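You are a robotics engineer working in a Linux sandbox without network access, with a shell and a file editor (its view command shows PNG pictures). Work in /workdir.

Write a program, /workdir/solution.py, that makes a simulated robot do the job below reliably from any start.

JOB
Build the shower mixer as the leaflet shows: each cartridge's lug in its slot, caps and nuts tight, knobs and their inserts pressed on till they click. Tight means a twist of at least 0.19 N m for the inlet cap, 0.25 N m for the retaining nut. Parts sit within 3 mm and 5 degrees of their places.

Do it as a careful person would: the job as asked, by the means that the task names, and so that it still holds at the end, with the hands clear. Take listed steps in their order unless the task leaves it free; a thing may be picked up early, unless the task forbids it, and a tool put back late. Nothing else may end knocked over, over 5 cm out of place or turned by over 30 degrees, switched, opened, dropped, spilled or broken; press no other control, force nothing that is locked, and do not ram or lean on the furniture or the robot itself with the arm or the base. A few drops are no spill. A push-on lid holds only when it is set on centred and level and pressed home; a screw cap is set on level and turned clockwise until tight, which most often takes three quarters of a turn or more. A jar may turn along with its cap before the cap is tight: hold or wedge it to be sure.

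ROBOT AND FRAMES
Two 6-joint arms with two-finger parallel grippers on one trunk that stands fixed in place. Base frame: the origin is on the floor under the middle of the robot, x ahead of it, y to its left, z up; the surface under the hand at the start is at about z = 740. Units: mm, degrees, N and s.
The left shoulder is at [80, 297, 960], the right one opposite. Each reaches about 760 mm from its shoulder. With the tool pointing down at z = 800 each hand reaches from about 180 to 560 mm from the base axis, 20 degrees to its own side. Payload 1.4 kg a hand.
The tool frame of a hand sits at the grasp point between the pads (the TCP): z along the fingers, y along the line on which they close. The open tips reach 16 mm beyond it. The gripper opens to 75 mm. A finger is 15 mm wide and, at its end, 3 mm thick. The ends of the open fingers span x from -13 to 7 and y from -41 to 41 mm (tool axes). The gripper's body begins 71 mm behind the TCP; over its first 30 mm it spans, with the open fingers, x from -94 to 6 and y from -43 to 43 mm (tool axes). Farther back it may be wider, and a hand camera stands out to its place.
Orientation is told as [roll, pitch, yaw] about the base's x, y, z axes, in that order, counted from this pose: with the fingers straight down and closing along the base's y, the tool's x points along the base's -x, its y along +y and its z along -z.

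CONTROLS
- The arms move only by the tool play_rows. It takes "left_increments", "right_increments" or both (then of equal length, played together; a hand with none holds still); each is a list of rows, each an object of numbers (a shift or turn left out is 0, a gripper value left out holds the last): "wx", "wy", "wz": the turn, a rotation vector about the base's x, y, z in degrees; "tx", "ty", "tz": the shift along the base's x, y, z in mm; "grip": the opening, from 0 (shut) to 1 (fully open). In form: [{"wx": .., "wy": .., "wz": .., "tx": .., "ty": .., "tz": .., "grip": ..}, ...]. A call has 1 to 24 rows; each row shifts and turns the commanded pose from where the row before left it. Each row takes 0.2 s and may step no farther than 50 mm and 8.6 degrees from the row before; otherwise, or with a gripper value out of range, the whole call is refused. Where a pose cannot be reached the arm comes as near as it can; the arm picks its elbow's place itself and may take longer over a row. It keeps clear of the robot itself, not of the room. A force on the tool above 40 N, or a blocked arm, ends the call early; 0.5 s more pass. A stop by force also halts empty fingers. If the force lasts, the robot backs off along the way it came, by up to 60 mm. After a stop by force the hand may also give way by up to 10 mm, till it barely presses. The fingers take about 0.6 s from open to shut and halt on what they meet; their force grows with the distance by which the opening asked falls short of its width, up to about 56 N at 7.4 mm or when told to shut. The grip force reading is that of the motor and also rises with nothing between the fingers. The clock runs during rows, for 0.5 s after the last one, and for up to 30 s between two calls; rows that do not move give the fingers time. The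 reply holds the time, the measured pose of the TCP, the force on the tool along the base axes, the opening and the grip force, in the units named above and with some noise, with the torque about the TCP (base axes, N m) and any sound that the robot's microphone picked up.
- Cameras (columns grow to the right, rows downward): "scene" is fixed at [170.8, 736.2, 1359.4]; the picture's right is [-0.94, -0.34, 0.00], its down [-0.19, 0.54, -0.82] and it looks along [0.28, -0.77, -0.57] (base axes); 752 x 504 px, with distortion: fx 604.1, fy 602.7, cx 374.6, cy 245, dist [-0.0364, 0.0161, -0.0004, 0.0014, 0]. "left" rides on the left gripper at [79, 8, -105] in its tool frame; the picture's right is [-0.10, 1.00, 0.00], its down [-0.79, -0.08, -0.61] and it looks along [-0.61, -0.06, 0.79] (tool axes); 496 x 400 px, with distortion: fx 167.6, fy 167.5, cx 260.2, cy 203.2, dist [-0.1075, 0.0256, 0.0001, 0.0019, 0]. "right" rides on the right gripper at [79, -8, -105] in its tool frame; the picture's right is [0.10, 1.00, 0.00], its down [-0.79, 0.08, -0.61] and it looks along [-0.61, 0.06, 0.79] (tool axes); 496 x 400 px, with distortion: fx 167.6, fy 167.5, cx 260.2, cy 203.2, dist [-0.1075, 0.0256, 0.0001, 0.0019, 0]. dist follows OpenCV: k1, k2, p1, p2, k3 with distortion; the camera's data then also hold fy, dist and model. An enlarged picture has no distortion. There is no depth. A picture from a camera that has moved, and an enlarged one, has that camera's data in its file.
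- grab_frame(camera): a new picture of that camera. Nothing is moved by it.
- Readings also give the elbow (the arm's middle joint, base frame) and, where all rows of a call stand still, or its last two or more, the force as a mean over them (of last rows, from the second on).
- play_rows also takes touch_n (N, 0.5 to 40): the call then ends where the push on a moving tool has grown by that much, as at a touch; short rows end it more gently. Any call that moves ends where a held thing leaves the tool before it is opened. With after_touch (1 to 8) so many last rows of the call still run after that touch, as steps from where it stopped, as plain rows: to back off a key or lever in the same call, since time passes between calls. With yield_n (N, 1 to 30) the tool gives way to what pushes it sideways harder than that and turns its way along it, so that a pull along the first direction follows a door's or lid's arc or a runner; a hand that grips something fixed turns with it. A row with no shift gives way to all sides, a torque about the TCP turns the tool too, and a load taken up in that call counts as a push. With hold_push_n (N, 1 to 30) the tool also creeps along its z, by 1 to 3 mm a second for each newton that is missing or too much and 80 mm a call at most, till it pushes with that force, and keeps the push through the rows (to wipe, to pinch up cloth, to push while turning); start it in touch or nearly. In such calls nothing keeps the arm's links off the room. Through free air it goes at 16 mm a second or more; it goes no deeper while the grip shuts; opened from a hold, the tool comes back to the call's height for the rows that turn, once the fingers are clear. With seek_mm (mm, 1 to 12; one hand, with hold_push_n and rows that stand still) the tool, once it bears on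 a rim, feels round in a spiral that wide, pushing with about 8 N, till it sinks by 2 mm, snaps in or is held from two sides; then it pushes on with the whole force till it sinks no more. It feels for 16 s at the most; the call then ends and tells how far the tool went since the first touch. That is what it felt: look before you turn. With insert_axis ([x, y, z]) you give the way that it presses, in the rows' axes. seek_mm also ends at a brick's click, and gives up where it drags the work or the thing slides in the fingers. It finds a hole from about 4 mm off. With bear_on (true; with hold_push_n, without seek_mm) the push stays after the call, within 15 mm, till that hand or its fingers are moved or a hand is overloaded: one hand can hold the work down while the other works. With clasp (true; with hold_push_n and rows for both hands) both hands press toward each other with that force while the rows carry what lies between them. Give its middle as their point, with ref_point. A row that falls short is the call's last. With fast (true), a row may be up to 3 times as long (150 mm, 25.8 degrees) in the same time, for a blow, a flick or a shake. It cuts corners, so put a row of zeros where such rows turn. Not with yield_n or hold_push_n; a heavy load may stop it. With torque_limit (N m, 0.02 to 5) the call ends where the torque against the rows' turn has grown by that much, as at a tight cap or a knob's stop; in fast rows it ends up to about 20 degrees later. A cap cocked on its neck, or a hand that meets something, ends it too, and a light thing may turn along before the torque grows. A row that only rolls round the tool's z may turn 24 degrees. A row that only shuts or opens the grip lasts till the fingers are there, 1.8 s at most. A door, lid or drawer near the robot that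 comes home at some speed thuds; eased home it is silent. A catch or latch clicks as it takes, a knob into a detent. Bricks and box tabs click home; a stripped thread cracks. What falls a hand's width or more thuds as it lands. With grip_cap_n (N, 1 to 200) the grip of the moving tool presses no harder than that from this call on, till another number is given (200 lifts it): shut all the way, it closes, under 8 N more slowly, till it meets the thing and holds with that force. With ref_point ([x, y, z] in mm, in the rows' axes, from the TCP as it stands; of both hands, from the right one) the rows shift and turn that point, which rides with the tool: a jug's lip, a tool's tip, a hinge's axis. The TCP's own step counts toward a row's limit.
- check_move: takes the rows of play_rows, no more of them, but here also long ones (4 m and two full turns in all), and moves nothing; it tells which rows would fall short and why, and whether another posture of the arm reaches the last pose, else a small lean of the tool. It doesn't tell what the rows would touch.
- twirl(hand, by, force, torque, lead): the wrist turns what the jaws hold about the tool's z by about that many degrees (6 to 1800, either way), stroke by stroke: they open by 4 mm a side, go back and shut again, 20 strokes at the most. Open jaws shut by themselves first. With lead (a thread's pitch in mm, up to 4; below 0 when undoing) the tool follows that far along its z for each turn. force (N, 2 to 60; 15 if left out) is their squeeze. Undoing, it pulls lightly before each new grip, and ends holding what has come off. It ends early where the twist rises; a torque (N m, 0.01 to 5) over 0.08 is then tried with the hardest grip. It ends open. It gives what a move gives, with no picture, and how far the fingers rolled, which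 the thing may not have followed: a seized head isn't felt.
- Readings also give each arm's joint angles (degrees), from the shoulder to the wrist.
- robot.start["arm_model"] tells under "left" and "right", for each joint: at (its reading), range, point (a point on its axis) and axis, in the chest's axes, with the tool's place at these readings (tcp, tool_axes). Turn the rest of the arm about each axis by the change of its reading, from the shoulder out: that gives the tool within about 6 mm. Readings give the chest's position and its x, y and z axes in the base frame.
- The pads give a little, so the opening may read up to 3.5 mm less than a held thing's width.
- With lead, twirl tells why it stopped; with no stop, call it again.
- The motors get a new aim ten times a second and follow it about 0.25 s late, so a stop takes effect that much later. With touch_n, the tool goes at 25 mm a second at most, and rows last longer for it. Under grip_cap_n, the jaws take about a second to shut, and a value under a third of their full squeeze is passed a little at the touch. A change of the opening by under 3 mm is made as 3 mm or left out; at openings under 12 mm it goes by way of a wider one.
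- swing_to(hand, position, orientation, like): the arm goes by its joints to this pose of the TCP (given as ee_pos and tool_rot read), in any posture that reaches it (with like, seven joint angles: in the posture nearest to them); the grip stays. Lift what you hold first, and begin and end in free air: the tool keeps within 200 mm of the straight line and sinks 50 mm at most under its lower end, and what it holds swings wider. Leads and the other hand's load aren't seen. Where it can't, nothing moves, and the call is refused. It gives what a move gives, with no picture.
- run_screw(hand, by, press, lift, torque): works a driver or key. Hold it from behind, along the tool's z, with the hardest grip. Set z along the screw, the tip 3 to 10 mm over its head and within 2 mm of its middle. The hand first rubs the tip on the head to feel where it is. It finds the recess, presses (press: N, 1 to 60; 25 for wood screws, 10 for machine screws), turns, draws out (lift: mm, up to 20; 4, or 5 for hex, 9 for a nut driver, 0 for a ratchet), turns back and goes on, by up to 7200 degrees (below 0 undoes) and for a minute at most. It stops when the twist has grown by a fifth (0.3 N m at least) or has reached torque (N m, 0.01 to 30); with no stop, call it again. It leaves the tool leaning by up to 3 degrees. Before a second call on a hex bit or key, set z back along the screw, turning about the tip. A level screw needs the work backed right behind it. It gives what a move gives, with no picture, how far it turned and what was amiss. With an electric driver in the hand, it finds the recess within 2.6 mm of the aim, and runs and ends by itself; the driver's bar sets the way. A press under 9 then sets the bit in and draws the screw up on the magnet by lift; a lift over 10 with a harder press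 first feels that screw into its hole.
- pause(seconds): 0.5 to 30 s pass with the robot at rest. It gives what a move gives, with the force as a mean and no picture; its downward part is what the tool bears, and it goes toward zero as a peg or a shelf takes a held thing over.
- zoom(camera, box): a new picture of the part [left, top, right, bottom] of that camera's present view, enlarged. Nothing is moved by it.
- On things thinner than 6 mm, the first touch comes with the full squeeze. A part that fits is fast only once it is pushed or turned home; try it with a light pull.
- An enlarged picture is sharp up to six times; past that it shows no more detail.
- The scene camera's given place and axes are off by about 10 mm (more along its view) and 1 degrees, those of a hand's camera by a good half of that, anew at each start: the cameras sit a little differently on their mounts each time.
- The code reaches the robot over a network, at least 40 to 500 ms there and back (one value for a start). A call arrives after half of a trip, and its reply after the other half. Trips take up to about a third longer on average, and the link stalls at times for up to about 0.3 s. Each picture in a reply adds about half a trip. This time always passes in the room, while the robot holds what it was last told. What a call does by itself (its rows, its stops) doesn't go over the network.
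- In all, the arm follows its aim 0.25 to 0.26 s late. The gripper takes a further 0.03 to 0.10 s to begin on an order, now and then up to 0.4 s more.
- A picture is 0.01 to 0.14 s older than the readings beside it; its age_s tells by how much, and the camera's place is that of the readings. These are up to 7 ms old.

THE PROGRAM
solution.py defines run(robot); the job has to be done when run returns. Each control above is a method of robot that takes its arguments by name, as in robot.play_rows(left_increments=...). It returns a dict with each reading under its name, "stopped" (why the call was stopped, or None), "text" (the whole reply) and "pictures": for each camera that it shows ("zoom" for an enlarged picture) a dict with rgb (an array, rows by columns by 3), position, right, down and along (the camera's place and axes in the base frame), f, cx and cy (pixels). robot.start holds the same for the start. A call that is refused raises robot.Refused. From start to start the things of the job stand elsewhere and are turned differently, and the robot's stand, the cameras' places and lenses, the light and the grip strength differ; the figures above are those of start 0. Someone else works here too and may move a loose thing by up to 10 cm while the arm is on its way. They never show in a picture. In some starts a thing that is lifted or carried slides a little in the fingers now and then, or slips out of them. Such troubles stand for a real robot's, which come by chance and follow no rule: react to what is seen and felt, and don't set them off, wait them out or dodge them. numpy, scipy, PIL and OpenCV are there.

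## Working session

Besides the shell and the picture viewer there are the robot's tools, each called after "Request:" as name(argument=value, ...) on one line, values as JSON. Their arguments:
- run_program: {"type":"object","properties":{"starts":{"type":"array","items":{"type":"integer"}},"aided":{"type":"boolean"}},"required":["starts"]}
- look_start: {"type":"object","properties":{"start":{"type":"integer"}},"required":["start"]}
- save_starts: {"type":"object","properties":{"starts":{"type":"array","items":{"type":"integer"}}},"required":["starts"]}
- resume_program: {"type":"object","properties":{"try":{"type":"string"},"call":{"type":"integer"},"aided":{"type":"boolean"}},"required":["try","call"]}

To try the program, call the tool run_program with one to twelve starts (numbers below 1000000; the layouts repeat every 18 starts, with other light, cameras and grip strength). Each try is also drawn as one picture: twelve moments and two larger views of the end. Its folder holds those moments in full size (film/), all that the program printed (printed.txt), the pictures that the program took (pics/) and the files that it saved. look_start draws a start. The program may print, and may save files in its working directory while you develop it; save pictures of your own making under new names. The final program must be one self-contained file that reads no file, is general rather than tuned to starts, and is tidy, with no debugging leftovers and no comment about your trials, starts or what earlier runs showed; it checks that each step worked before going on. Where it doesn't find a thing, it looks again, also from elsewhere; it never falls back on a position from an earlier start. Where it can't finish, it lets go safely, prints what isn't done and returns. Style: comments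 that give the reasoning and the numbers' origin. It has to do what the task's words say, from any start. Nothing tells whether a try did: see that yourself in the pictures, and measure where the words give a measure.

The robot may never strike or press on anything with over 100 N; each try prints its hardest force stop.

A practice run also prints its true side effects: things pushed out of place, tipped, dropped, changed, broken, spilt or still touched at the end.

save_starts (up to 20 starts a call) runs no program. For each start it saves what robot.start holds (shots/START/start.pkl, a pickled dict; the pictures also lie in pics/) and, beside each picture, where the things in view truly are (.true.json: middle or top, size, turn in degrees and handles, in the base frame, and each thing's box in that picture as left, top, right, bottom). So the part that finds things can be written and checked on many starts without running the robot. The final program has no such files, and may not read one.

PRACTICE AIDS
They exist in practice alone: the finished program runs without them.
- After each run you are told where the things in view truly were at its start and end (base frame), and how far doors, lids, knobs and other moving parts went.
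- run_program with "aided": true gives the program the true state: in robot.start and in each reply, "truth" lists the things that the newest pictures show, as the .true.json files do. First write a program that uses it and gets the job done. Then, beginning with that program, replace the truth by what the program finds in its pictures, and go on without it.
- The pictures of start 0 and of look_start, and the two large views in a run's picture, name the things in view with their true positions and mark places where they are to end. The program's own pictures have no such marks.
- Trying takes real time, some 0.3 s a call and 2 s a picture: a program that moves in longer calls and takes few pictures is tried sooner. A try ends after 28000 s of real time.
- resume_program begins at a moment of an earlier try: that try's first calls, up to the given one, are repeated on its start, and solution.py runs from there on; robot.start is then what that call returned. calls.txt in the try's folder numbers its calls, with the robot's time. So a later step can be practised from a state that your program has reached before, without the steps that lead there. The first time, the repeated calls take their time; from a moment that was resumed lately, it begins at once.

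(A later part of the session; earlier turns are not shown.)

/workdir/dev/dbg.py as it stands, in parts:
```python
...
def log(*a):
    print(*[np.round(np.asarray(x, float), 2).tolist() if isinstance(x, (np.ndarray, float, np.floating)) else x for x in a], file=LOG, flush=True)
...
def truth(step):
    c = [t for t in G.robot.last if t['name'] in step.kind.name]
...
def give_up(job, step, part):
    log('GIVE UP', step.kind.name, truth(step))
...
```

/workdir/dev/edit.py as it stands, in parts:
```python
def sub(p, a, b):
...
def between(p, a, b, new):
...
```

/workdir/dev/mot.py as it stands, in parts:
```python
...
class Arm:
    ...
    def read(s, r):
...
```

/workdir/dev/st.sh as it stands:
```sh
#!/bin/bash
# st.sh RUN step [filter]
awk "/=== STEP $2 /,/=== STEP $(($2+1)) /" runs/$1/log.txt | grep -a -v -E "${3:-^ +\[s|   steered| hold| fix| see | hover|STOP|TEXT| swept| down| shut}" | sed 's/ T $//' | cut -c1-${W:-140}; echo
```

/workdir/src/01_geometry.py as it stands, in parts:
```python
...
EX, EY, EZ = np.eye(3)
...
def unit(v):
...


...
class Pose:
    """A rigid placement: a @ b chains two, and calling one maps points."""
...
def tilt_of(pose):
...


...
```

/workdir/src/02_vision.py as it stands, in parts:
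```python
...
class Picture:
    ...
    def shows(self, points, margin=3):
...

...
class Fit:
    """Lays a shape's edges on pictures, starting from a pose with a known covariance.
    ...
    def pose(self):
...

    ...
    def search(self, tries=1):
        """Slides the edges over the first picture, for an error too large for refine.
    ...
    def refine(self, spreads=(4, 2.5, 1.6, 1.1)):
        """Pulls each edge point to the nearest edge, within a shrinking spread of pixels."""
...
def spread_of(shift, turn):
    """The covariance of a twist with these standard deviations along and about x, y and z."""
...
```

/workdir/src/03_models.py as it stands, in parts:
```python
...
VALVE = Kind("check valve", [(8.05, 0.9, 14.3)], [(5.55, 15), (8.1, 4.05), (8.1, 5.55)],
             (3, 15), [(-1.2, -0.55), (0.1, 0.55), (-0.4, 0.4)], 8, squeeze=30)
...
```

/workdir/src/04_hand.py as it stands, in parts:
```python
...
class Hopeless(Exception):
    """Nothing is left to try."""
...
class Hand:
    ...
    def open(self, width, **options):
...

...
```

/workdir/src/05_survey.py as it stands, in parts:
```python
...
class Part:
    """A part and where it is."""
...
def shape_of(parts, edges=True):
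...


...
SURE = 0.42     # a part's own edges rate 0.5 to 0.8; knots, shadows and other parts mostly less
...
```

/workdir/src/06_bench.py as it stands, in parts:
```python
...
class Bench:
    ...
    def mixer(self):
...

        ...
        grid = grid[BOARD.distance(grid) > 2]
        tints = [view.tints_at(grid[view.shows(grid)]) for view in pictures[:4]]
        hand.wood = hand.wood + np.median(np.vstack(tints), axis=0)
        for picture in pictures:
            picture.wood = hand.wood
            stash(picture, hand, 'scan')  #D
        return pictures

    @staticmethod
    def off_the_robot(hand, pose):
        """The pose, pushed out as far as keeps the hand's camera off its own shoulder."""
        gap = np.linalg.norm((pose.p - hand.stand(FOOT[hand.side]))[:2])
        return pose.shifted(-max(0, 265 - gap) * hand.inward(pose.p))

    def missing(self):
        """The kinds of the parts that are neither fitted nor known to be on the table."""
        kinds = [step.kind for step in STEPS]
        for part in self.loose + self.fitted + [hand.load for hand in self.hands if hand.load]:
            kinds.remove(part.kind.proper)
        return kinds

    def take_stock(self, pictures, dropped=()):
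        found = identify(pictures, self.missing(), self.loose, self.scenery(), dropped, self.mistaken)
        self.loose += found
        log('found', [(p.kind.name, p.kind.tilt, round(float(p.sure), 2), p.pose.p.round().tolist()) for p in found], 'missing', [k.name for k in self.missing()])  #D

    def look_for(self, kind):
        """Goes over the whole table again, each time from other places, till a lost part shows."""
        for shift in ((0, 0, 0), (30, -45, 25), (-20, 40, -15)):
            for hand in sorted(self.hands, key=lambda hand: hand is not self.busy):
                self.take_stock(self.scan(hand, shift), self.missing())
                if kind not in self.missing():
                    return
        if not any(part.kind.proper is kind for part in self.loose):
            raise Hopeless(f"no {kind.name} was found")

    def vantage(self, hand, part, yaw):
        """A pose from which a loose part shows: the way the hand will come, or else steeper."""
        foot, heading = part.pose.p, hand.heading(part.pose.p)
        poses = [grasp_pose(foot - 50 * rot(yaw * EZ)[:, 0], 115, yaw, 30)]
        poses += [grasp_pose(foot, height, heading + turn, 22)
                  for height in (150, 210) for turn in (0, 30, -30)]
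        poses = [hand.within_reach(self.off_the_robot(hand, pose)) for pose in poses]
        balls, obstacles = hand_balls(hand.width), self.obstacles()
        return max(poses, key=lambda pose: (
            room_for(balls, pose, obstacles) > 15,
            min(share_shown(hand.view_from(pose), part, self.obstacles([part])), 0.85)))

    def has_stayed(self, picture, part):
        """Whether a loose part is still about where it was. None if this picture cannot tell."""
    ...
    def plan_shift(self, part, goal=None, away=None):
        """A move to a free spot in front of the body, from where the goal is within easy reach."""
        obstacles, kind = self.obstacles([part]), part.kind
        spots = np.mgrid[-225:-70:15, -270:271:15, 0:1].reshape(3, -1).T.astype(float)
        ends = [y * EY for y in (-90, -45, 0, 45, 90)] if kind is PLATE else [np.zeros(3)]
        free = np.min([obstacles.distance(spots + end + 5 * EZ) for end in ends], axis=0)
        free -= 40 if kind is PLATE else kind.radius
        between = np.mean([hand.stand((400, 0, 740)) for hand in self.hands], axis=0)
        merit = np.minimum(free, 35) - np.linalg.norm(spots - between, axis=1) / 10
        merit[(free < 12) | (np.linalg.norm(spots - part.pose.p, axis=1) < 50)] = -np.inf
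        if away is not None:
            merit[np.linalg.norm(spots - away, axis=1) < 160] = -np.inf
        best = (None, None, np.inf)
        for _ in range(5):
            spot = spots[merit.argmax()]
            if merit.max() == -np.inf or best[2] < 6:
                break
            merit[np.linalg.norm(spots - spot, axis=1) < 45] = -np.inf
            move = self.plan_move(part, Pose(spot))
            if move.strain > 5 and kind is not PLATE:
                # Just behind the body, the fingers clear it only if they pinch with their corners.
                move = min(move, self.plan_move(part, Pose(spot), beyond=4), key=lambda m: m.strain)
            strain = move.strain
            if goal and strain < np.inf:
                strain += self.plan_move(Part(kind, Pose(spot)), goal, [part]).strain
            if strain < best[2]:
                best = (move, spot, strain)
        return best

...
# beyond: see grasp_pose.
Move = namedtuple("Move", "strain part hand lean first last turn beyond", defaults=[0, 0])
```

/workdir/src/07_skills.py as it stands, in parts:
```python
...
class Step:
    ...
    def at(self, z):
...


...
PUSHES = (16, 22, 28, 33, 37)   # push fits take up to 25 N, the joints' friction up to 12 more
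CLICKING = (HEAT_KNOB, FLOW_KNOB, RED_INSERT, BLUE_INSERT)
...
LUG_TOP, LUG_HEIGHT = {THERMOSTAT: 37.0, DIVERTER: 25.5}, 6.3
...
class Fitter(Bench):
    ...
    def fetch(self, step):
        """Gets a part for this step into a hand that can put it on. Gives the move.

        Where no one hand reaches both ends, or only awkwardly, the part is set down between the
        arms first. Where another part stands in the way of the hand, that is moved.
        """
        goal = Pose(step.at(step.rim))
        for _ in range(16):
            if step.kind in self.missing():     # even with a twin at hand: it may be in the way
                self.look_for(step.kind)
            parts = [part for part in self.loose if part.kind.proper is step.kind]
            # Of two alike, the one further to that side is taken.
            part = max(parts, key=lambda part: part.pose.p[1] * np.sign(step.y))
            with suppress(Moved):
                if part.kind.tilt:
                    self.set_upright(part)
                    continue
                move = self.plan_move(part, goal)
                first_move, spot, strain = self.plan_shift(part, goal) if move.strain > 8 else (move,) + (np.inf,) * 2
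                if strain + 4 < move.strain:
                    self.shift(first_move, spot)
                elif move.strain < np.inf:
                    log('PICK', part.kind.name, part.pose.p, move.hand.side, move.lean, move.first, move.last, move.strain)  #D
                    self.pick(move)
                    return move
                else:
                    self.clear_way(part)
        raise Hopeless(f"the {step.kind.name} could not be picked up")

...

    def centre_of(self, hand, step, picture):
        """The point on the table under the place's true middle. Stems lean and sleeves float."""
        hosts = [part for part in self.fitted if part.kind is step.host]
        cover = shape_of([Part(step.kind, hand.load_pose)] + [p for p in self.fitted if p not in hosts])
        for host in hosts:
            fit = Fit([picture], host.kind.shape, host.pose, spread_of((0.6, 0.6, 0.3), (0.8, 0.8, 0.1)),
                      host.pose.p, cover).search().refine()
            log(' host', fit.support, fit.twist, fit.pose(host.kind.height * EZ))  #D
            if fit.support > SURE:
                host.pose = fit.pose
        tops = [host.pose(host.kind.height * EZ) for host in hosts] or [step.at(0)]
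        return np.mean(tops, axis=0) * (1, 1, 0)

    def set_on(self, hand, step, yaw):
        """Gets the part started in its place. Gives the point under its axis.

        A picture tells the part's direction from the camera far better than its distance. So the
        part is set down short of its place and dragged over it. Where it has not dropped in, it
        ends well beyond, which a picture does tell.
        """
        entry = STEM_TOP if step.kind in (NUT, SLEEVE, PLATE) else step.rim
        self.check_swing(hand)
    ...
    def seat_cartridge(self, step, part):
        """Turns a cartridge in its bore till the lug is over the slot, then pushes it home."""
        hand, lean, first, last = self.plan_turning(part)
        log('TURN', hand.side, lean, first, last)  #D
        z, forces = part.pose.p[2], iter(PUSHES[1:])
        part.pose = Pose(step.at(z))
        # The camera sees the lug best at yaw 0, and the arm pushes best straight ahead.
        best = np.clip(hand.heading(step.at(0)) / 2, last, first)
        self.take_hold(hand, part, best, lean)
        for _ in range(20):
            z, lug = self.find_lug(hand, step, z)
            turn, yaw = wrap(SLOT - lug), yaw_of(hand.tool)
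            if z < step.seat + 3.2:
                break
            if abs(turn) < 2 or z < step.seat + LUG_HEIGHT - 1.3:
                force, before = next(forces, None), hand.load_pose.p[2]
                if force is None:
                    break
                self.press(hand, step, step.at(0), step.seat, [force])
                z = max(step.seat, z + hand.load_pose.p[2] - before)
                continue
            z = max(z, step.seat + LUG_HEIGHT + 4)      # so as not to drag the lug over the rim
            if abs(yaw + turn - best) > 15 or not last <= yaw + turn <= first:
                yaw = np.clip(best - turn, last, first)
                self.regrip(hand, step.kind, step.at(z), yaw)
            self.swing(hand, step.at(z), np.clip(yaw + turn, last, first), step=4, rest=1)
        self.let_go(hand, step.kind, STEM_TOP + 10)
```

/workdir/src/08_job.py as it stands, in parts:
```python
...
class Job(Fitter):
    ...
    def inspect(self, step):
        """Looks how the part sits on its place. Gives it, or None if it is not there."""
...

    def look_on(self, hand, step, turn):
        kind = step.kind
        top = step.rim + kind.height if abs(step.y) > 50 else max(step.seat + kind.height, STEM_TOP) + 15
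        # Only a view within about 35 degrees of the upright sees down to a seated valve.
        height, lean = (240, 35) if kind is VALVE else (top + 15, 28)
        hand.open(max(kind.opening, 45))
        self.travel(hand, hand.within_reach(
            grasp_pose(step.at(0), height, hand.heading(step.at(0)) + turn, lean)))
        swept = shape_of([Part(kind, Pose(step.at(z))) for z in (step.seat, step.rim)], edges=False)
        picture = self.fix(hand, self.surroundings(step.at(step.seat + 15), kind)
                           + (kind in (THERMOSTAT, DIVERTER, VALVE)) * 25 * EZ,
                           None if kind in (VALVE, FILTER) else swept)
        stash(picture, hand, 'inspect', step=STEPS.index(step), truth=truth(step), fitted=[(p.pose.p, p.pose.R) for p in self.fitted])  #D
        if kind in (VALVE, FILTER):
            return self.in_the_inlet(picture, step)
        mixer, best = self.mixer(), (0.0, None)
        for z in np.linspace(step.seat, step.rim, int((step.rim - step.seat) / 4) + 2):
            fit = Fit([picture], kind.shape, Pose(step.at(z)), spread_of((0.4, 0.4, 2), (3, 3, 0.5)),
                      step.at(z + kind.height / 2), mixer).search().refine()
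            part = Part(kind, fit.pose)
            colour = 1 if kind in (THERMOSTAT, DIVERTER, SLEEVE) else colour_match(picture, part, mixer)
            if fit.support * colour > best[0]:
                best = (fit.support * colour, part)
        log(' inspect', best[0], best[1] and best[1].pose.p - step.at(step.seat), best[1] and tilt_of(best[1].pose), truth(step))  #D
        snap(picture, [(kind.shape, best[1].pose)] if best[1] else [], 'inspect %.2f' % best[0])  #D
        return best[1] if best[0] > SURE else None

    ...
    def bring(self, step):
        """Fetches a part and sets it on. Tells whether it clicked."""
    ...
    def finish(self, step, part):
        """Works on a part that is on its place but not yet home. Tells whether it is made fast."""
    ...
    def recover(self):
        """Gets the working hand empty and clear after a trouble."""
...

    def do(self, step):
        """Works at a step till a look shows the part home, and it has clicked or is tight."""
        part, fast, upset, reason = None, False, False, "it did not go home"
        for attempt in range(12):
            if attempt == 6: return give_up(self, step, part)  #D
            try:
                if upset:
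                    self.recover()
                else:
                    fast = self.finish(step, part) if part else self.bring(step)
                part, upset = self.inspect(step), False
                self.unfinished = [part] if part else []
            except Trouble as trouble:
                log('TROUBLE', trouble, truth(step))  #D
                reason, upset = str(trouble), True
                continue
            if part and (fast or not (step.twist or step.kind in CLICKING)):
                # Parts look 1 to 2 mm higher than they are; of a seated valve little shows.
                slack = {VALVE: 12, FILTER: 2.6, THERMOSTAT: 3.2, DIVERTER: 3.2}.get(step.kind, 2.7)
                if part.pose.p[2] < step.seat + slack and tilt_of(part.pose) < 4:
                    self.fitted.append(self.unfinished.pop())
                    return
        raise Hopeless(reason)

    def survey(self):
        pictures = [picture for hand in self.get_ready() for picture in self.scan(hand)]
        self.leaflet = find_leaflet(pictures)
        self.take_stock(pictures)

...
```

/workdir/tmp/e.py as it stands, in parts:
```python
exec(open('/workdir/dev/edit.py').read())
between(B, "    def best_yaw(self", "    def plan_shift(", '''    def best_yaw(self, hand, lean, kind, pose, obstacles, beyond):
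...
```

```bash
cd /workdir; python3 - <<'E'
import glob,re,numpy as np,collections
D=collections.defaultdict(list)
for r in sorted(glob.glob('runs/071_*')+glob.glob('runs/069_*')):
    t=open(r+'/log.txt',errors='ignore').read()
    for blk in t.split('=== STEP ')[1:]:
        k=int(blk.split()[0])
        if 'GIVE UP' in blk: continue
        s=re.findall(r' SET .*? \[([^\]]*)\] beyond ([-\d.]+)',blk); w=re.findall(r' (?:WIG|TWIST) \[([^\]]*)\] beyond ([-\d.]+)',blk)
        if s and w: D[k].append((len(s),float(s[-1][1]),float(w[-1][1]),*map(float,w[-1][0].split(','))))
np.set_printoptions(precision=1,suppress=True,linewidth=200)
for k in sorted(D):
    a=np.array(D[k]); print(k,'aims',''.join(str(min(9,int(x))) for x in a[:,0]),'SET %.1f..%.1f WIG %.1f..%.1f'%(a[:,1].min(),a[:,1].max(),a[:,2].min(),a[:,2].max()),'miss mean',a[:,3:].mean(0),'sd',a[:,3:].std(0))
E
dev/st.sh 071_start48 10 | head -30; dev/st.sh 071_start23 1 | head -40
```

```text
0 aims 1111111111111 SET -3.2..-1.1 WIG -4.1..-0.7 miss mean [ 0.1  0.1 -2.4] sd [0.8 0.6 1. ]
1 aims 11111111117111 SET -3.3..2.9 WIG -3.1..-0.1 miss mean [-0.1 -0.2 -1.9] sd [0.5 0.5 1.1]
2 aims 11111111111111 SET -2.7..0.2 WIG -3.5..0.6 miss mean [ 0.9  0.2 -1.6] sd [1.1 0.6 1. ]
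3 aims 11111111111111 SET -2.4..0.2 WIG -1.8..0.4 miss mean [ 0.9 -0.1 -1.4] sd [0.9 0.6 1. ]
4 aims 11121111111121 SET -0.8..-0.1 WIG -1.3..0.5 miss mean [ 0.2  0.3 -0.2] sd [0.9 0.3 0.5]
5 aims 11111111121111 SET -0.5..0.8 WIG -0.1..1.3 miss mean [ 0.6 -0.4  0.1] sd [0.5 0.4 0.4]
6 aims 1111111111111 SET -5.9..0.7 WIG -6.9..1.1 miss mean [ 1.1  0.  -4.4] sd [0.5 0.5 4.2]
7 aims 11111111111111 SET -6.9..0.2 WIG -6.7..0.7 miss mean [ 1.1 -0.2 -3.9] sd [0.7 0.4 4. ]
8 aims 12111111111111 SET -1.1..-0.5 WIG -1.9..0.4 miss mean [-0.2  0.2 -0.5] sd [1.1 0.3 0.4]
9 aims 11111111111111 SET -1.4..0.9 WIG -0.9..1.2 miss mean [-0.4 -0.1  0.1] sd [0.9 0.4 0.6]
10 aims 1111151111191 SET -9.1..-2.2 WIG -18.8..-4.6 miss mean [  0.6   0.4 -12.3] sd [1.6 1.2 3.9]
11 aims 11111131111111 SET -10.8..-3.7 WIG -16.8..-6.7 miss mean [ -0.8   0.4 -14.1] sd [1.  0.5 2.7]
12 aims 11111111111111 SET -9.5..-4.7 WIG -14.7..-5.5 miss mean [ -0.7  -0.2 -12.6] sd [0.8 0.4 2.2]
13 aims 11611122111111 SET -1.8..0.9 WIG -2.1..1.0 miss mean [ 2.8  0.1 -2.4] sd [0.4 0.5 1. ]
14 aims 1111111111111 SET -9.8..-1.0 WIG -10.5..-4.3 miss mean [  1.2   0.  -11.2] sd [1.2 0.5 1.3]
15 aims 11111111111111 SET -9.4..-4.0 WIG -11.5..-7.2 miss mean [  2.6  -0.3 -12.4] sd [1.1 0.7 1.1]
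16 aims 111111111111 SET -2.8..0.8 WIG -3.0..1.4 miss mean [ 2.1  0.1 -3.4] sd [0.8 0.3 1.3]
17 aims 11111111111111 SET -3.9..-1.9 WIG -4.0..-1.7 miss mean [ 1.7 -0.  -4.1] sd [0.9 0.5 0.6]
=== STEP 10 temperature stop ring call 851 time 1391.1 cpu 74.25
PICK temperature stop ring [132.68, 289.45, 0.0] left 50 6.44 -37.89 10.4
 host 0.27 [-0.03, 0.59, -0.56, 0.19, -0.04, 0.0] [-2.2, 36.55, 106.6]
 SET temperature stop ring 0 [4.17, 0.59, 4.35] beyond 4.95 [-0.6, -0.1, 1.0] 1.33
 SET temperature stop ring 0 [0.91, 0.72, 2.28] beyond 2.41 [-2.9, 2.9, 4.8] 0.09
 WIG [1.96, 1.72, 2.24] beyond 2.55 [-3.4, 2.9, 0.4] 0.08
 SET temperature stop ring 0.8 [5.21, 0.72, 4.03] beyond 4.84 [-1.6, 1.9, 1.5] 0.68
 SET temperature stop ring -0.8 [5.53, -0.21, 4.07] beyond 4.89 [0.2, 1.6, 1.2] 1.06
 SET temperature stop ring 1.6 [1.32, 1.01, 1.7] beyond 1.89 [-3.0, 3.2, 3.2] 0.76
 WIG [1.38, 2.07, 1.85] beyond 2.05 [-1.9, 1.1, 1.9] 0.86
 SET temperature stop ring -1.6 [5.16, -2.37, 4.26] beyond 5.01 [-1.0, 0.1, 1.1] 1.58
TROUBLE the temperature stop ring would not go into its place
 put -1.44 0.55 [-0.8, 0.2, 0.4]
 inspect 0.0 [-0.14, -1.07, 0.43] 3.56
 inspect 0.0 [-0.83, 3.18, 5.47] 27.12
CLEAR temperature stop ring [127.83, 283.6, 0.0]
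SHIFT trim sleeve 0 [7.8, 228.59, 0.0] left 30 0 -22.86 -39.42 0.28 [-195.0, 180.0, 0.0] beyond 0
 put 1.81 0.39 [-0.6, 1.3, 4.8]
PICK temperature stop ring [127.83, 283.6, 0.0] left 50 5.37 -38.28 8.16
 host 0.26 [0.13, -1.05, -0.59, -1.42, -0.21, -0.0] [-2.27, 37.16, 106.58]
 SET temperature stop ring 0 [6.08, -1.61, 4.45] beyond 5.31 [-2.6, 1.2, 1.5] 1.9
 SET temperature stop ring 0 [4.46, -0.57, 4.34] beyond 4.99 [-1.4, 0.7, 2.0] 1.24
 SET temperature stop ring 0.8 [0.25, 1.08, 2.01] beyond 2.02 [-2.4, 2.5, 0.3] 0.76
 WIG [0.77, 2.98, 2.01] beyond 2.12 [0.7, -0.5, 2.4] 0.6
 SET temperature stop ring -0.8 [-2.42, 2.24, -7.64] beyond -7.95 [-1.6, 0.3, -0.6] 0.22
 WIG [-1.82, 4.0, -10.92] beyond -11.07 [0.7, -1.3, 0.3] 0.3
 lowered [-2.12, 38.76, 71.77] [0.1, 0.1, -0.5]
 inspect 0.67 [-0.28, 0.1, 0.45] 1.43
=== STEP 11 trim sleeve call 1157 time 1788.2 cpu 100.31

=== STEP 1 check valve call 94 time 153.5 cpu 30.43
PICK check valve [-22.45, 183.59, 0.0] right 41 32.73 14.52 2.63
 SET check valve 0 [-0.94, -0.01, 1.87] beyond 1.42 [-5.0, -1.2, 5.4] 0.51
 WIG [-0.55, 0.48, 2.28] beyond 1.95 [-3.5, -1.3, 3.7] 0.53
 TWIST [0.13, 0.91, 2.41] beyond 2.3 [-6.3, -2.1, 5.4] 0.49
 SET check valve 0 [0.85, -0.15, 1.4] beyond 1.61 [-2.8, -0.3, 6.3] 0.37
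 WIG [1.29, -0.54, 1.83] beyond 2.16 [-2.5, -1.0, 4.8] 0.39
 TWIST [1.8, 1.12, 2.09] beyond 2.57 [-4.8, -1.9, 4.9] 0.86
 SET check valve 0.8 [2.23, 0.15, 1.16] beyond 1.82 [-3.7, -1.4, 6.4] 0.63
 WIG [2.57, -0.63, 1.76] beyond 2.51 [-3.5, -2.0, 3.7] 0.64
 TWIST [2.78, -0.42, 1.91] beyond 2.71 [-5.0, -1.2, 5.1] 0.68
 SET check valve -0.8 [2.97, -0.48, 0.93] beyond 1.91 [-3.2, -0.6, 5.9] 0.74
 WIG [3.43, 0.12, 1.09] beyond 2.21 [-3.4, -1.6, 4.1] 0.75
 TWIST [3.79, 0.34, 1.86] beyond 3.06 [-2.4, -0.5, 2.6] 0.93
 SET check valve 1.6 [4.85, 0.3, 0.41] beyond 2.01 [-2.2, -0.7, 2.5] 0.5
 WIG [5.46, -0.13, 0.77] beyond 2.56 [-3.8, -1.5, 2.6] 0.54
 TWIST [5.78, 0.04, 1.57] beyond 3.42 [-0.8, -1.2, 0.4] 1.36
 SET check valve -1.6 [4.87, -0.75, 0.27] beyond 1.82 [-2.5, -0.3, 2.7] 0.74
 WIG [6.58, -0.78, 0.6] beyond 2.68 [-2.0, -1.5, 3.6] 1.07
 TWIST [6.33, -0.24, 1.0] beyond 2.98 [-1.2, -0.8, 0.9] 1.47
TROUBLE the check valve would not go into its place
 put 3.86 3.52 [-0.5, -1.6, 0.9]
 depth 0.03 None
 depth 0.03 None
PICK check valve [-17.21, 183.48, 0.0] right 41 32.98 15.25 2.98
 SET check valve 0 [-1.03, -0.12, -1.57] beyond -1.84 [-2.2, -1.8, 2.4] 0.29
 WIG [-0.38, -0.7, -1.14] beyond -1.2 [-2.1, 0.0, 2.3] 0.23
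 dropped 0.0
 depth 0.18 [0.0, -94.0, 24.5]
=== STEP 2 inlet filter call 280 time 445.4 cpu 41.63
```

```bash
cd /workdir; cat > tmp/e81.py <<'E'
exec(open('/workdir/dev/edit.py').read())
between(K, '''    def centre_of(self''', '''    def set_on(self''', '''    def centre_of(self, hand, step, picture):
        """The point on the table under the place's true middle. Stems lean and sleeves float.

        The picture counts only across its line of sight, and only within the hosts' 2 mm of play.
        """
        hosts = [part for part in self.fitted if part.kind is step.host]
        others = [part for part in self.fitted if part not in hosts]
        cover, tops = shape_of([Part(step.kind, hand.load_pose)] + others), []
        for host in hosts:
            fit = Fit([picture], host.kind.shape, host.pose, spread_of((0.6, 0.6, 0.3), (0.8, 0.8, 0.1)),
                      host.pose.p, cover).search().refine()
            top = host.pose(host.kind.height * EZ)
            across = unit(np.cross(top - picture.camera.p, EZ))
            shift = (fit.pose(host.kind.height * EZ) - top) @ across
            log(' host', fit.support, top, shift)  #D
            tops.append(top + shift * across if fit.support > SURE and abs(shift) < 2 else top)
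        return np.mean(tops or [step.at(0)], axis=0) * (1, 1, 0)

''')
sub(K, '''                first_move, spot, strain = self.plan_shift(part, goal) if move.strain > 8 else (move,) + (np.inf,) * 2
                if strain + 4 < move.strain:
                    self.shift(first_move, spot)
                elif move.strain < np.inf:
''', '''                # Leaning far ahead, the camera is too low to see into the place.
                direct = move.strain + 10 * (move.lean > 44)
                first_move, spot, strain = self.plan_shift(part, goal) if direct > 8 else NO_SHIFT
                if strain + 4 < direct:
                    self.shift(first_move, spot)
                elif direct < np.inf:
''')
sub(B, "        best = (None, None, np.inf)\n", "        best = NO_SHIFT\n")
sub(B, '''Move = namedtuple("Move", "strain part hand lean first last turn beyond", defaults=[0, 0])''',
 '''Move = namedtuple("Move", "strain part hand lean first last turn beyond", defaults=[0, 0])
NO_SHIFT = (None, None, np.inf)     # what plan_shift gives when it finds no move and no spot''')
sub(K, '''        z, forces = part.pose.p[2], iter(PUSHES[1:])
''', '''        z, forces, force = part.pose.p[2], iter(PUSHES[1:]), None
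''')
sub(K, "            if z < step.seat + 3.2:\n", "            if force and z < step.seat + 3.2:\n")
sub(J, '''            fit = Fit([picture], kind.shape, Pose(step.at(z)), spread_of((0.4, 0.4, 2), (3, 3, 0.5)),
                      step.at(z + kind.height / 2), mixer).search().refine()
''', '''            fit = Fit([picture], kind.shape, Pose(step.at(z)), play,
                      step.at(z + kind.height / 2), mixer).search().refine()
''')
sub(J, '''        mixer, best = self.mixer(), (0.0, None)
''', '''        mixer, best = self.mixer(), (0.0, None)
        aside, tilt = (0.25, 0.3) if kind in LUG_TOP else (0.4, 3)      # a bore guides a cartridge
        play = spread_of((aside, aside, 2), (tilt, tilt, 0.5))
''')
between(J, '''    def do(self, step):''', '''    def survey(self):''', '''    @staticmethod
    def is_home(step, part, pushes):
        """Parts look 1 to 2 mm higher than they are, and of a seated valve little shows.

        With each push that a part has withstood, such an error is the likelier reason.
        """
        slack = 12 if step.kind is VALVE else 2.6 + 0.5 * min(pushes, 2)
        return part.pose.p[2] < step.seat + slack and tilt_of(part.pose) < 4

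    def do(self, step):
        """Works at a step till a look shows the part home, and it has clicked or is tight."""
        part, fast, upset, pushes, reason = None, False, False, 0, "it did not go home"
        for attempt in range(12):
            if attempt == 6: return give_up(self, step, part)  #D
            try:
                if upset:
                    self.recover()
                elif part:
                    fast, pushes = self.finish(step, part), pushes + 1
                else:
                    fast, pushes = self.bring(step), 0
                part, upset = self.inspect(step), False
                self.unfinished = [part] if part else []
            except Trouble as trouble:
                log('TROUBLE', trouble, truth(step))  #D
                reason, upset = str(trouble), True
                continue
            loose_fit = not step.twist and step.kind not in CLICKING
            if part and (fast or loose_fit) and self.is_home(step, part, pushes):
                self.fitted.append(self.unfinished.pop())
                return
        raise Hopeless(reason)

''')
E
python3 tmp/e81.py; sed -n 1,30p dev/edit.py; cat src/04_hand.py
```

```text
def sub(p, a, b):
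    p = '/workdir/src/' + p if '/' not in p else p
    s = open(p).read(); assert s.count(a) == 1, (p, s.count(a), a); open(p, 'w').write(s.replace(a, b))
def between(p, a, b, new):
    p = '/workdir/src/' + p if '/' not in p else p
    s = open(p).read(); assert s.count(a) == 1, (p, s.count(a), a); i = s.index(a); j = s.index(b, i + 1) if b else len(s); open(p, 'w').write(s[:i] + new + s[j:])
G, V, M, H, S, B, K, J = '01_geometry.py', '02_vision.py', '03_models.py', '04_hand.py', '05_survey.py', '06_bench.py', '07_skills.py', '08_job.py'
# ---------------------------------------------------------------------------------------------
# A hand: what its readings truly mean, and how to get it somewhere.
# ---------------------------------------------------------------------------------------------

FULL_WIDTH, FINGERTIP = 75.0, 16 * EZ
ROW_SHIFT, ROW_TURN, CALL_ROWS = 45.0, 8.0, 24      # a little inside play_rows' limits
ROW_KEYS = ("tx", "ty", "tz", "wx", "wy", "wz")
# Turned faster than this a row, a joint swings on for seconds, by far more than it reads.
JOINT_STEP = 5.0
# How far each joint trails its command through friction, in degrees.
JOINT_LAG = np.array([0.18, 0.9, 0.65, 0.45, 0.33, 0.3])
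# The joints' stiffness in N m a degree (80 and 10 N m a radian), from their give under load.
STIFFNESS = np.radians([80, 80, 80, 10, 10, 10])
# The play in the joints, in degrees, and over how much joint travel it changes.
SLACK, SLACK_MEMORY = np.array([0.15, 0.2, 0.2, 0.3, 0.35, 0.35]), 15.0


class Trouble(Exception):
    """A step did not go as it should."""


class Hopeless(Exception):
    """Nothing is left to try."""


def camera_of(picture):
    axes = np.array([picture["right"], picture["down"], picture["along"]]).T
    return Pose(picture["position"], Rotation.from_matrix(axes).as_matrix())


class Hand:
    """One arm with its gripper and camera.

    The readings are off by centimetres and degrees, so a Kalman filter learns their errors from
    every look at something known: an offset, a sag under gravity and a slack for each joint,
    and where the robot stands in the body's frame. `tool` and all goals are in that frame.
    """

    def __init__(self, robot, side):
        self.robot, self.side = robot, side
        self.outward = 1 if side == "left" else -1
        self.lens, self.wood = robot.start["pictures"][side], np.zeros(3)
        self._read(robot.start)
        self.command = self.reading
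        self.load, self.held = None, None       # the part in the fingers, and its pose in the tool
        self.taken, self.first_held = None, None    # the tool's axes and that pose, when it took it
        self.clicked = False                    # whether a click was heard since this was cleared
        self.given_mount = self.mount = self.reading.inverse() @ camera_of(self.lens)
        ranges = np.array(robot.start["arm_model"][side]["range"])[[0, 1, 3, 4, 5, 6]]
        self.limits = ranges - 90.0 * (np.arange(6) == 4)[:, None]
        self.stand = Pose((0, 0, -740))     # the base frame in the body's frame
        self.errors = np.zeros(24)
        self.slack_at = self.angles
        self.doubt = self.first_doubt()

    def first_doubt(self):
        """The joints may be off by degrees, but together leave the fingertips within millimetres."""
        information = np.diag(1 / np.r_[[3.0] * 6, [0.6] * 6, SLACK, 25, 25, 3, 0.4, 0.4, 4] ** 2)
        for p, yaw, lean in (((350, 300, 950), 0, 0), ((550, 100, 800), -30, 30)):
            pose = Pose(p * np.array([1, self.outward, 1]), tool_axes(self.outward * yaw, lean))
            q = arm_angles(self.side, pose)
            slopes = np.array([self.true_tool(q, e / 100).p - self.true_tool(q).p
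                               for e in np.eye(24)[:12]]) * 100
            information[:12, :12] += slopes @ slopes.T / 7.0 ** 2
        return np.linalg.inv(information)

    def _read(self, reply):
        side = self.side
        turn = Rotation.from_euler("xyz", reply[side + "_tool_rot"], degrees=True).as_matrix()
        self.reading = Pose(reply[side + "_ee_pos"], turn @ TOOL_DOWN)
        self.width = reply[side + "_width"]
        self.force = np.array(reply[side + "_wrist_force"])
        self.torque = np.array(reply[side + "_torque"])

    def _call(self, control, **arguments):
        try:
            reply = getattr(self.robot, control)(**arguments)
        except self.robot.Refused as refusal:
            self.command = self.reading
            raise Trouble(f"the robot refused a call ({refusal})") from refusal
        self.clicked |= bool(re.search("heard.*(snap|click)", reply["text"]))
        return reply

    @property
    def angles(self):
        return arm_angles(self.side, self.reading)

    @property
    def lag(self):
        """How far each joint's command is ahead of its reading."""
        return arm_angles(self.side, self.command) - self.angles

    # From readings to the truth and back.

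    def _slack_kept(self, q):
        return np.exp(-np.abs(q - self.slack_at).max() / SLACK_MEMORY)

    def true_tool(self, q, errors=None):
        offset, sag, slack, stand = (self.errors if errors is None else errors).reshape(4, 6)
        points, axes, tool = arm_chain(self.side, q)
        # Rough weights in N (upper arm, forearm, wrist, hand) and how many joints carry each.
        loads = [((points[1] + points[2]) / 2, 10, 2), ((points[2] + points[3]) / 2, 10, 3),
                 (points[3], 4, 4), (points[4], 4, 5), (points[4] + 70 * tool.R[:, 2], 7, 6)]
        torque = np.zeros(6)
        for centre, weight, joints in loads:
            arm, axis = (centre - points[:joints]) / 1000, axes[:joints]
            torque[:joints] += weight * (arm[:, 0] * axis[:, 1] - arm[:, 1] * axis[:, 0])
        tool = arm_chain(self.side, q + offset + sag * torque + slack * self._slack_kept(q))[2]
        return (self.stand @ tool).moved(stand, np.zeros(3))

    @property
    def tool(self):
        return self.true_tool(self.angles)

    def angles_for(self, goal):
        """The joint readings at which the tool truly is at the goal."""
        to_base = self.stand.inverse()
        reading = wanted = to_base @ goal
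        for _ in range(3):
            q = arm_angles(self.side, reading)
            reading = arm_chain(self.side, q)[2] @ (to_base @ self.true_tool(q)).inverse() @ wanted
        return arm_angles(self.side, reading)

    def reaches(self, q, bend=24.0):
        """Whether the joints have room to correct there. A straighter elbow is hard to steer."""
        return (q[2] > ELBOW_STRAIGHT + bend
                and np.all((q > self.limits[:, 0] + 5) & (q < self.limits[:, 1] - 5)))

    def inward(self, point):
        """The level direction from a point toward the arm's foot."""
        return unit((self.stand(FOOT[self.side]) - point) * (1, 1, 0))

    def heading(self, point):
        """The tool's yaw at which it reaches straight out to a point."""
        x, y, _ = -self.inward(point)
        return np.degrees(np.arctan2(y, x))

    def within_reach(self, pose):
        """The pose, drawn toward the arm's foot as far as is needed to reach it."""
        for _ in range(100):
            if self.angles_for(pose)[2] > ELBOW_STRAIGHT + 22:
                break
            pose = pose.shifted(4 * self.inward(pose.p))
        return pose

    def carrying(self, foot, yaw):
        """The tool's pose at which what it holds stands upright there."""
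        return upright(foot, yaw) @ self.held.inverse()

    @property
    def load_pose(self):
        return self.tool @ self.held

    @property
    def swung(self):
        """By how much what is held has tipped in the fingers since it was taken."""
        return tilt_of(self.first_held.inverse() @ self.held)

    # Looking.

    def _zoom(self, local):
        """An enlarged picture that just holds these points, given in the camera's frame."""
        lens = self.lens
        flat = local[:, :2] / np.maximum(local[:, 2], 0.5 * np.abs(local[:, :2]).max(1))[:, None]
        r2 = (flat * flat).sum(1, keepdims=True)
        uv = lens["f"] * flat * (1 + lens["dist"][0] * r2 + lens["dist"][1] * r2 * r2)
        uv += (lens["cx"], lens["cy"])
        size = np.array(lens["rgb"].shape[1::-1])
        half = size / 2 * np.clip((np.ptp(uv, axis=0) / size).max(), 1 / 6, 1)
        middle = np.clip((uv.min(0) + uv.max(0)) / 2, half, size - half)
        box = [int(round(v)) for v in np.r_[middle - half, middle + half]]
        data = self._call("zoom", camera=self.side, box=box)["pictures"]["zoom"]
        self.reading = camera_of(data) @ self.given_mount.inverse()
        fingers = Shape().add(gripper_shape(self.width), self.mount.inverse(), edges=False)
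        return Picture(data, self.tool @ self.mount, fingers, self.wood)

    def look(self, points):
        """A picture of these points, with its camera placed in the body's frame."""
        return self._zoom((self.tool @ self.mount).inverse()(points))

    def view_from(self, tool):
        """A blank picture with the camera's whole view from a pose, to judge what would show."""
        fingers = Shape().add(gripper_shape(self.width), self.mount.inverse(), edges=False)
        return Picture(self.lens, tool @ self.mount, fingers)

    def find_camera(self):
        """Finds how the camera sits on the gripper, from the outline of the fingers."""
        self.mount, covariance = self.given_mount, spread_of(7, 0.7)
        for width, reach in ((FULL_WIDTH, 62), (24.0, 34)):
            self.open(width)
            tips = corners_of((-10, -reach, -5), (20, reach, 30))
            picture = self._zoom(self.mount.inverse()(tips))
            picture.camera, picture.fingers = self.mount, Shape()
            fit = Fit([picture], gripper_shape(self.width), Pose(), covariance, self.mount.p)
            fit.search(5 if width == FULL_WIDTH else 1).refine((8, 5, 3, 2, 1.2))
            self.mount = fit.pose.inverse() @ self.mount
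            covariance = np.linalg.inv(fit.prior + fit.information) + spread_of(0.3, 0.1)
        self.open(FULL_WIDTH)
        log('camera', fit.support, self.given_mount.twist_to(self.mount))  #D
        return fit.support

    def sight(self, picture, shape, pose, pivot, own=0.0, tries=1, cover=None):
        """Fits a shape to a picture taken from where the hand is.

        `own` is the covariance of the shape's pose about the pivot; the camera's is added to it.
        """
        q = self.angles
        kept = np.ones(24)
        kept[12:18] = self._slack_kept(q)
        self.errors, self.doubt = self.errors * kept, self.doubt * np.outer(kept, kept)
        self.doubt[12:18, 12:18] += np.diag(SLACK ** 2 * (1 - kept[12:18] ** 2))
        self.slack_at = q
        # An error of the hand shows as the opposite twist of what it sees.
        tool, at = self.true_tool(q), Pose(pivot)
        slopes = 100 * np.array([at.twist_to(tool @ self.true_tool(q, self.errors + e / 100).inverse() @ at)
                                 for e in np.eye(24)]).T
        # Blur and highlights make a shape look turned, the more so from afar.
        distance = np.linalg.norm(at.p - picture.camera.p)
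        covariance = slopes @ self.doubt @ slopes.T + own + spread_of(distance / 700, distance / 600)
        fit = Fit([picture], shape, pose, covariance, at.p, cover)
        fit.gain = self.doubt @ slopes.T @ fit.prior
        return fit.search(tries).refine((7, 4, 2.5, 1.6, 1.1) if tries > 1 else (4, 2.5, 1.6, 1.1))

    def learn(self, fit):
        """Takes over the share of a fit's twist that is the hand's error. Gives the shape's pose."""
        before = self.tool
        left = np.linalg.inv(fit.prior + fit.information)
        self.errors = self.errors + fit.gain @ fit.twist
        self.stand, self.errors[18:] = self.stand.moved(self.errors[18:], np.zeros(3)), 0
        self.doubt = self.doubt - fit.gain @ (fit.covariance - left) @ fit.gain.T
        change = self.tool @ before.inverse()
        for picture in fit.pictures:
            picture.camera = change @ picture.camera
        return change @ fit.pose

    # Moving.

    def play(self, commands=(), rest=0, **options):
        """Plays commanded base-frame poses, then rows that stand still. Gives why it stopped."""
        rows = []
        for command in commands:
            twist = self.command.twist_to(command)
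            count = int(max(np.linalg.norm(twist[:3]) / ROW_SHIFT,
                            np.linalg.norm(twist[3:]) / ROW_TURN)) + 1
            rows += [dict(zip(ROW_KEYS, map(float, twist / count)))] * count
            self.command = command
        return self.play_rows(rows + [{}] * rest, **options)

    def play_rows(self, rows, **options):
        for first in range(0, len(rows), CALL_ROWS):
            self.reply = self._call(
                "play_rows", **{self.side + "_increments": rows[first:first + CALL_ROWS]}, **options)
            self._read(self.reply)
            if self.reply["stopped"]:
                log('  STOP', self.side, self.reply["stopped"], self.force, self.torque)  #D
                self.command = self.reading
                return self.reply["stopped"]
        return None

    def play_angles(self, path, rest=0, **options):
        return self.play([arm_chain(self.side, q)[2] for q in path], rest, **options)

    def take_up_sag(self, lag):
        """In free air: counts what lies between reading and command, beyond this lag, as sag.

        Rows are increments, so shifting the command that is kept here cancels the sag.
        """
        self.command = arm_chain(self.side, self.angles + lag)[2]

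    def open(self, width, **options):
        self.play_rows([{"grip": float(np.clip(width / FULL_WIDTH, 0, 1))}], **options)

    def shut(self, kind):
        """Grips. The pads give a little, so the opening reads up to 3.5 mm less than the part."""
        self.play_rows([{"grip": 0.0}], grip_cap_n=kind.squeeze)
        return -5 < self.width - kind.width < 3

    def route(self, goals):
        """The tool's poses on a way through the goals that sweeps round the arm's foot."""
        foot = self.stand(FOOT[self.side])
        poses, here = [], self.tool
        for goal in goals:
            a, b = here.p - foot, goal.p - foot
            sweep = wrap(np.degrees(np.arctan2(b[1], b[0]) - np.arctan2(a[1], a[0])))
            twist = here.twist_to(goal.moved(np.r_[0, 0, 0, 0, 0, -sweep], foot))
            whole = here.twist_to(goal)
            count = int(max(np.linalg.norm(whole[:3]) / 38, np.linalg.norm(whole[3:]) / 7)) + 1
            if np.linalg.norm(twist[3:]) > 60:      # the shortest turn might pass the wrist's limits
                path = np.linspace(self.angles_for(here), self.angles_for(goal), count + 1)
                poses += [self.true_tool(q) for q in path[1:]]
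            else:
                poses += [here.moved(share * twist).moved(np.r_[0, 0, 0, 0, 0, share * sweep], foot)
                          for share in np.arange(1, count + 1) / count]
            here = goal
        return poses

    def go(self, *goals):
        """Moves through free air, to within about a centimetre."""
        corners, path = [self.angles] + [self.angles_for(pose) for pose in self.route(goals)], []
        for a, b in zip(corners, corners[1:]):
            path += list(np.linspace(a, b, int(np.abs(b - a).max() / JOINT_STEP) + 2)[1:])
        lag = np.zeros(6)
        for change in np.diff([corners[0], *path], axis=0):
            lag = np.clip(lag + change, -JOINT_LAG, JOINT_LAG)
        if self.play_angles(path, rest=2):
            raise Trouble(f"the {self.side} arm was stopped on its way")
        self.take_up_sag(lag)

    def rates(self, tip):
        """How a point of the tool moves for a degree of each joint."""
        q = self.angles
        return 10 * np.array([self.true_tool(q + e / 10)(tip) - self.true_tool(q)(tip) for e in np.eye(6)])

    def inch(self, change):
        """Turns joints by small angles in free air, rather too little than too far.

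        A joint first has to cross its friction; one that has stuck is wound up further. The
        others are unwound, or the jerk would shake them loose.
        """
        q, lag, way = self.angles, self.lag, np.sign(change)
        ahead = np.where(way, way * np.maximum(way * lag, 0.8 * JOINT_LAG) + 0.85 * change, 0.3 * lag)
        rows = int(np.abs(ahead - lag).max() / 2) + 2
        stopped = self.play_angles(q + np.linspace(lag, ahead, rows)[1:], rest=1)
        if stopped or np.linalg.norm(self.force) > 15:      # friction alone reads up to 5 N
            self.command = self.reading
            raise Trouble(f"something is in the way of the {self.side} hand")
        moved = (self.angles - q) * way > 0.4
        self.take_up_sag(np.where(moved, (self.lag + way * JOINT_LAG) / 2, self.lag))

    def steer(self, goal, within=(0.8, 0.8, 1.2), tip=FINGERTIP, line=EZ):
        """Corrects by the readings till a point of the tool lies on a line through its goal.

        `within` are the errors allowed along the arm's reach, across it and in height. The big
        joints slip in jerks of a millimetre or two, so the last of the error is left to the
        wrist, at the cost of a degree of tilt.
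        """
        inward, line = self.inward(goal(tip)), line / line[2]
        for tries in range(20):
            within = np.array(within) * (1.1 if tries > 5 else 1)
            miss, rates = goal(tip) - self.tool(tip), self.rates(tip)
            askew = np.linalg.norm(self.tool.twist_to(goal)[3:])
            off = np.abs(np.linalg.solve(np.c_[inward, np.cross(EZ, inward), line], miss)) > within
            if not off.any() and askew < 2:
                log('   steered', tries, miss, askew)  #D
                return
            pitch, swing, left = np.linalg.solve(np.c_[rates[3], rates[4], line], miss)
            wrist = np.array([0, 0, 0, pitch * off[0], swing * off[1], 0])
            if off[:2].any() and abs(left if off[0] else miss[2]) < within[2] \
                    and np.abs(wrist).max() < 1 and askew < 1.8:
                self.inch(wrist)
            elif askew < 1.2:
                arm = np.linalg.solve(rates[:3].T, miss)
                self.inch(np.r_[arm * (np.abs(arm) * np.linalg.norm(rates[:3], axis=1) > 0.9), 0, 0, 0])
            else:
                self.inch(self.angles_for(goal) - self.angles)
        log('   UNSTEERED', miss, askew)  #D
        if np.linalg.norm(goal(tip) - self.tool(tip)) > 8:
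            raise Trouble(f"the {self.side} arm does not get where it is sent")

    def sweep(self, tip, down, path):
        """Lowers a point of the tool, then drags it about with a push of a few newtons.

        The shoulder alone lowers it, so on an arc that friction cannot bend. The wrist, which is
        soft and gives way where it is held, carries it along the path: (outward, aside, down).
        """
        rates, inward = self.rates(tip), self.inward(self.tool(tip))
        start = self.angles + 0.3 * self.lag
        start[1] = self.angles[1] + JOINT_LAG[1]
        lowered = start + np.eye(6)[1] * down / -rates[1][2]
        dragged = np.tile(lowered, (len(path), 1))
        dragged[:, [1, 3, 4]] += np.linalg.solve(
            rates[[1, 3, 4]].T, np.c_[-inward, np.cross(inward, EZ), -EZ] @ np.transpose(path)).T
        self.play_angles([*np.linspace(start, lowered, int(down / 2.5) + 2), *dragged], rest=1)

    def follow(self, poses, **options):
        """Moves through close poses, each joint's command running ahead by its lag."""
        path = np.array([self.angles_for(pose) for pose in poses])
        ways = np.diff(path, axis=0) * min(len(path) - 1, 5)
        return self.play_angles(path[1:] + JOINT_LAG * np.clip(ways / 0.2, -1, 1), **options)

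    def slide(self, goal, step=4.0, **options):
        """Moves straight and slowly."""
        here = self.tool
        twist = here.twist_to(goal)
        count = int(max(np.linalg.norm(twist[:3]) / step, np.linalg.norm(twist[3:]) / 7)) + 1
        return self.follow([here.moved(twist * k / count) for k in range(count + 1)], **options)

    def push(self, poses, force, point):
        """Presses straight down at a point while the tool passes through the poses.

        A command far below would slide the soft arm sideways. Instead each joint is wound up by
        just the torque that this force and its friction ask of it. The force is taken off again within the call,
        since an arm that ends a call short of its command counts as blocked.
        """
        rise, fall = np.linspace(0, force, 7)[1:], np.linspace(force, 0, 5)[1:]
        poses = [poses[0]] * len(rise) + list(poses) + [poses[-1]] * len(fall)
        forces = np.r_[rise, [force] * (len(poses) - len(rise) - len(fall)), fall]
        path = []
        for pose, newtons in zip(poses, forces):
            q = self.angles_for(pose)
            points, axes, tool = arm_chain(self.side, q)
            to_base = tool @ pose.inverse()
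            moments = np.cross((to_base(point) - points) / 1000, -newtons * to_base.R[:, 2])
            windup = (axes * moments).sum(1) / STIFFNESS
            path.append(q + windup + np.clip(windup, -JOINT_LAG, JOINT_LAG))
        return self.play_angles(path, rest=1)
```

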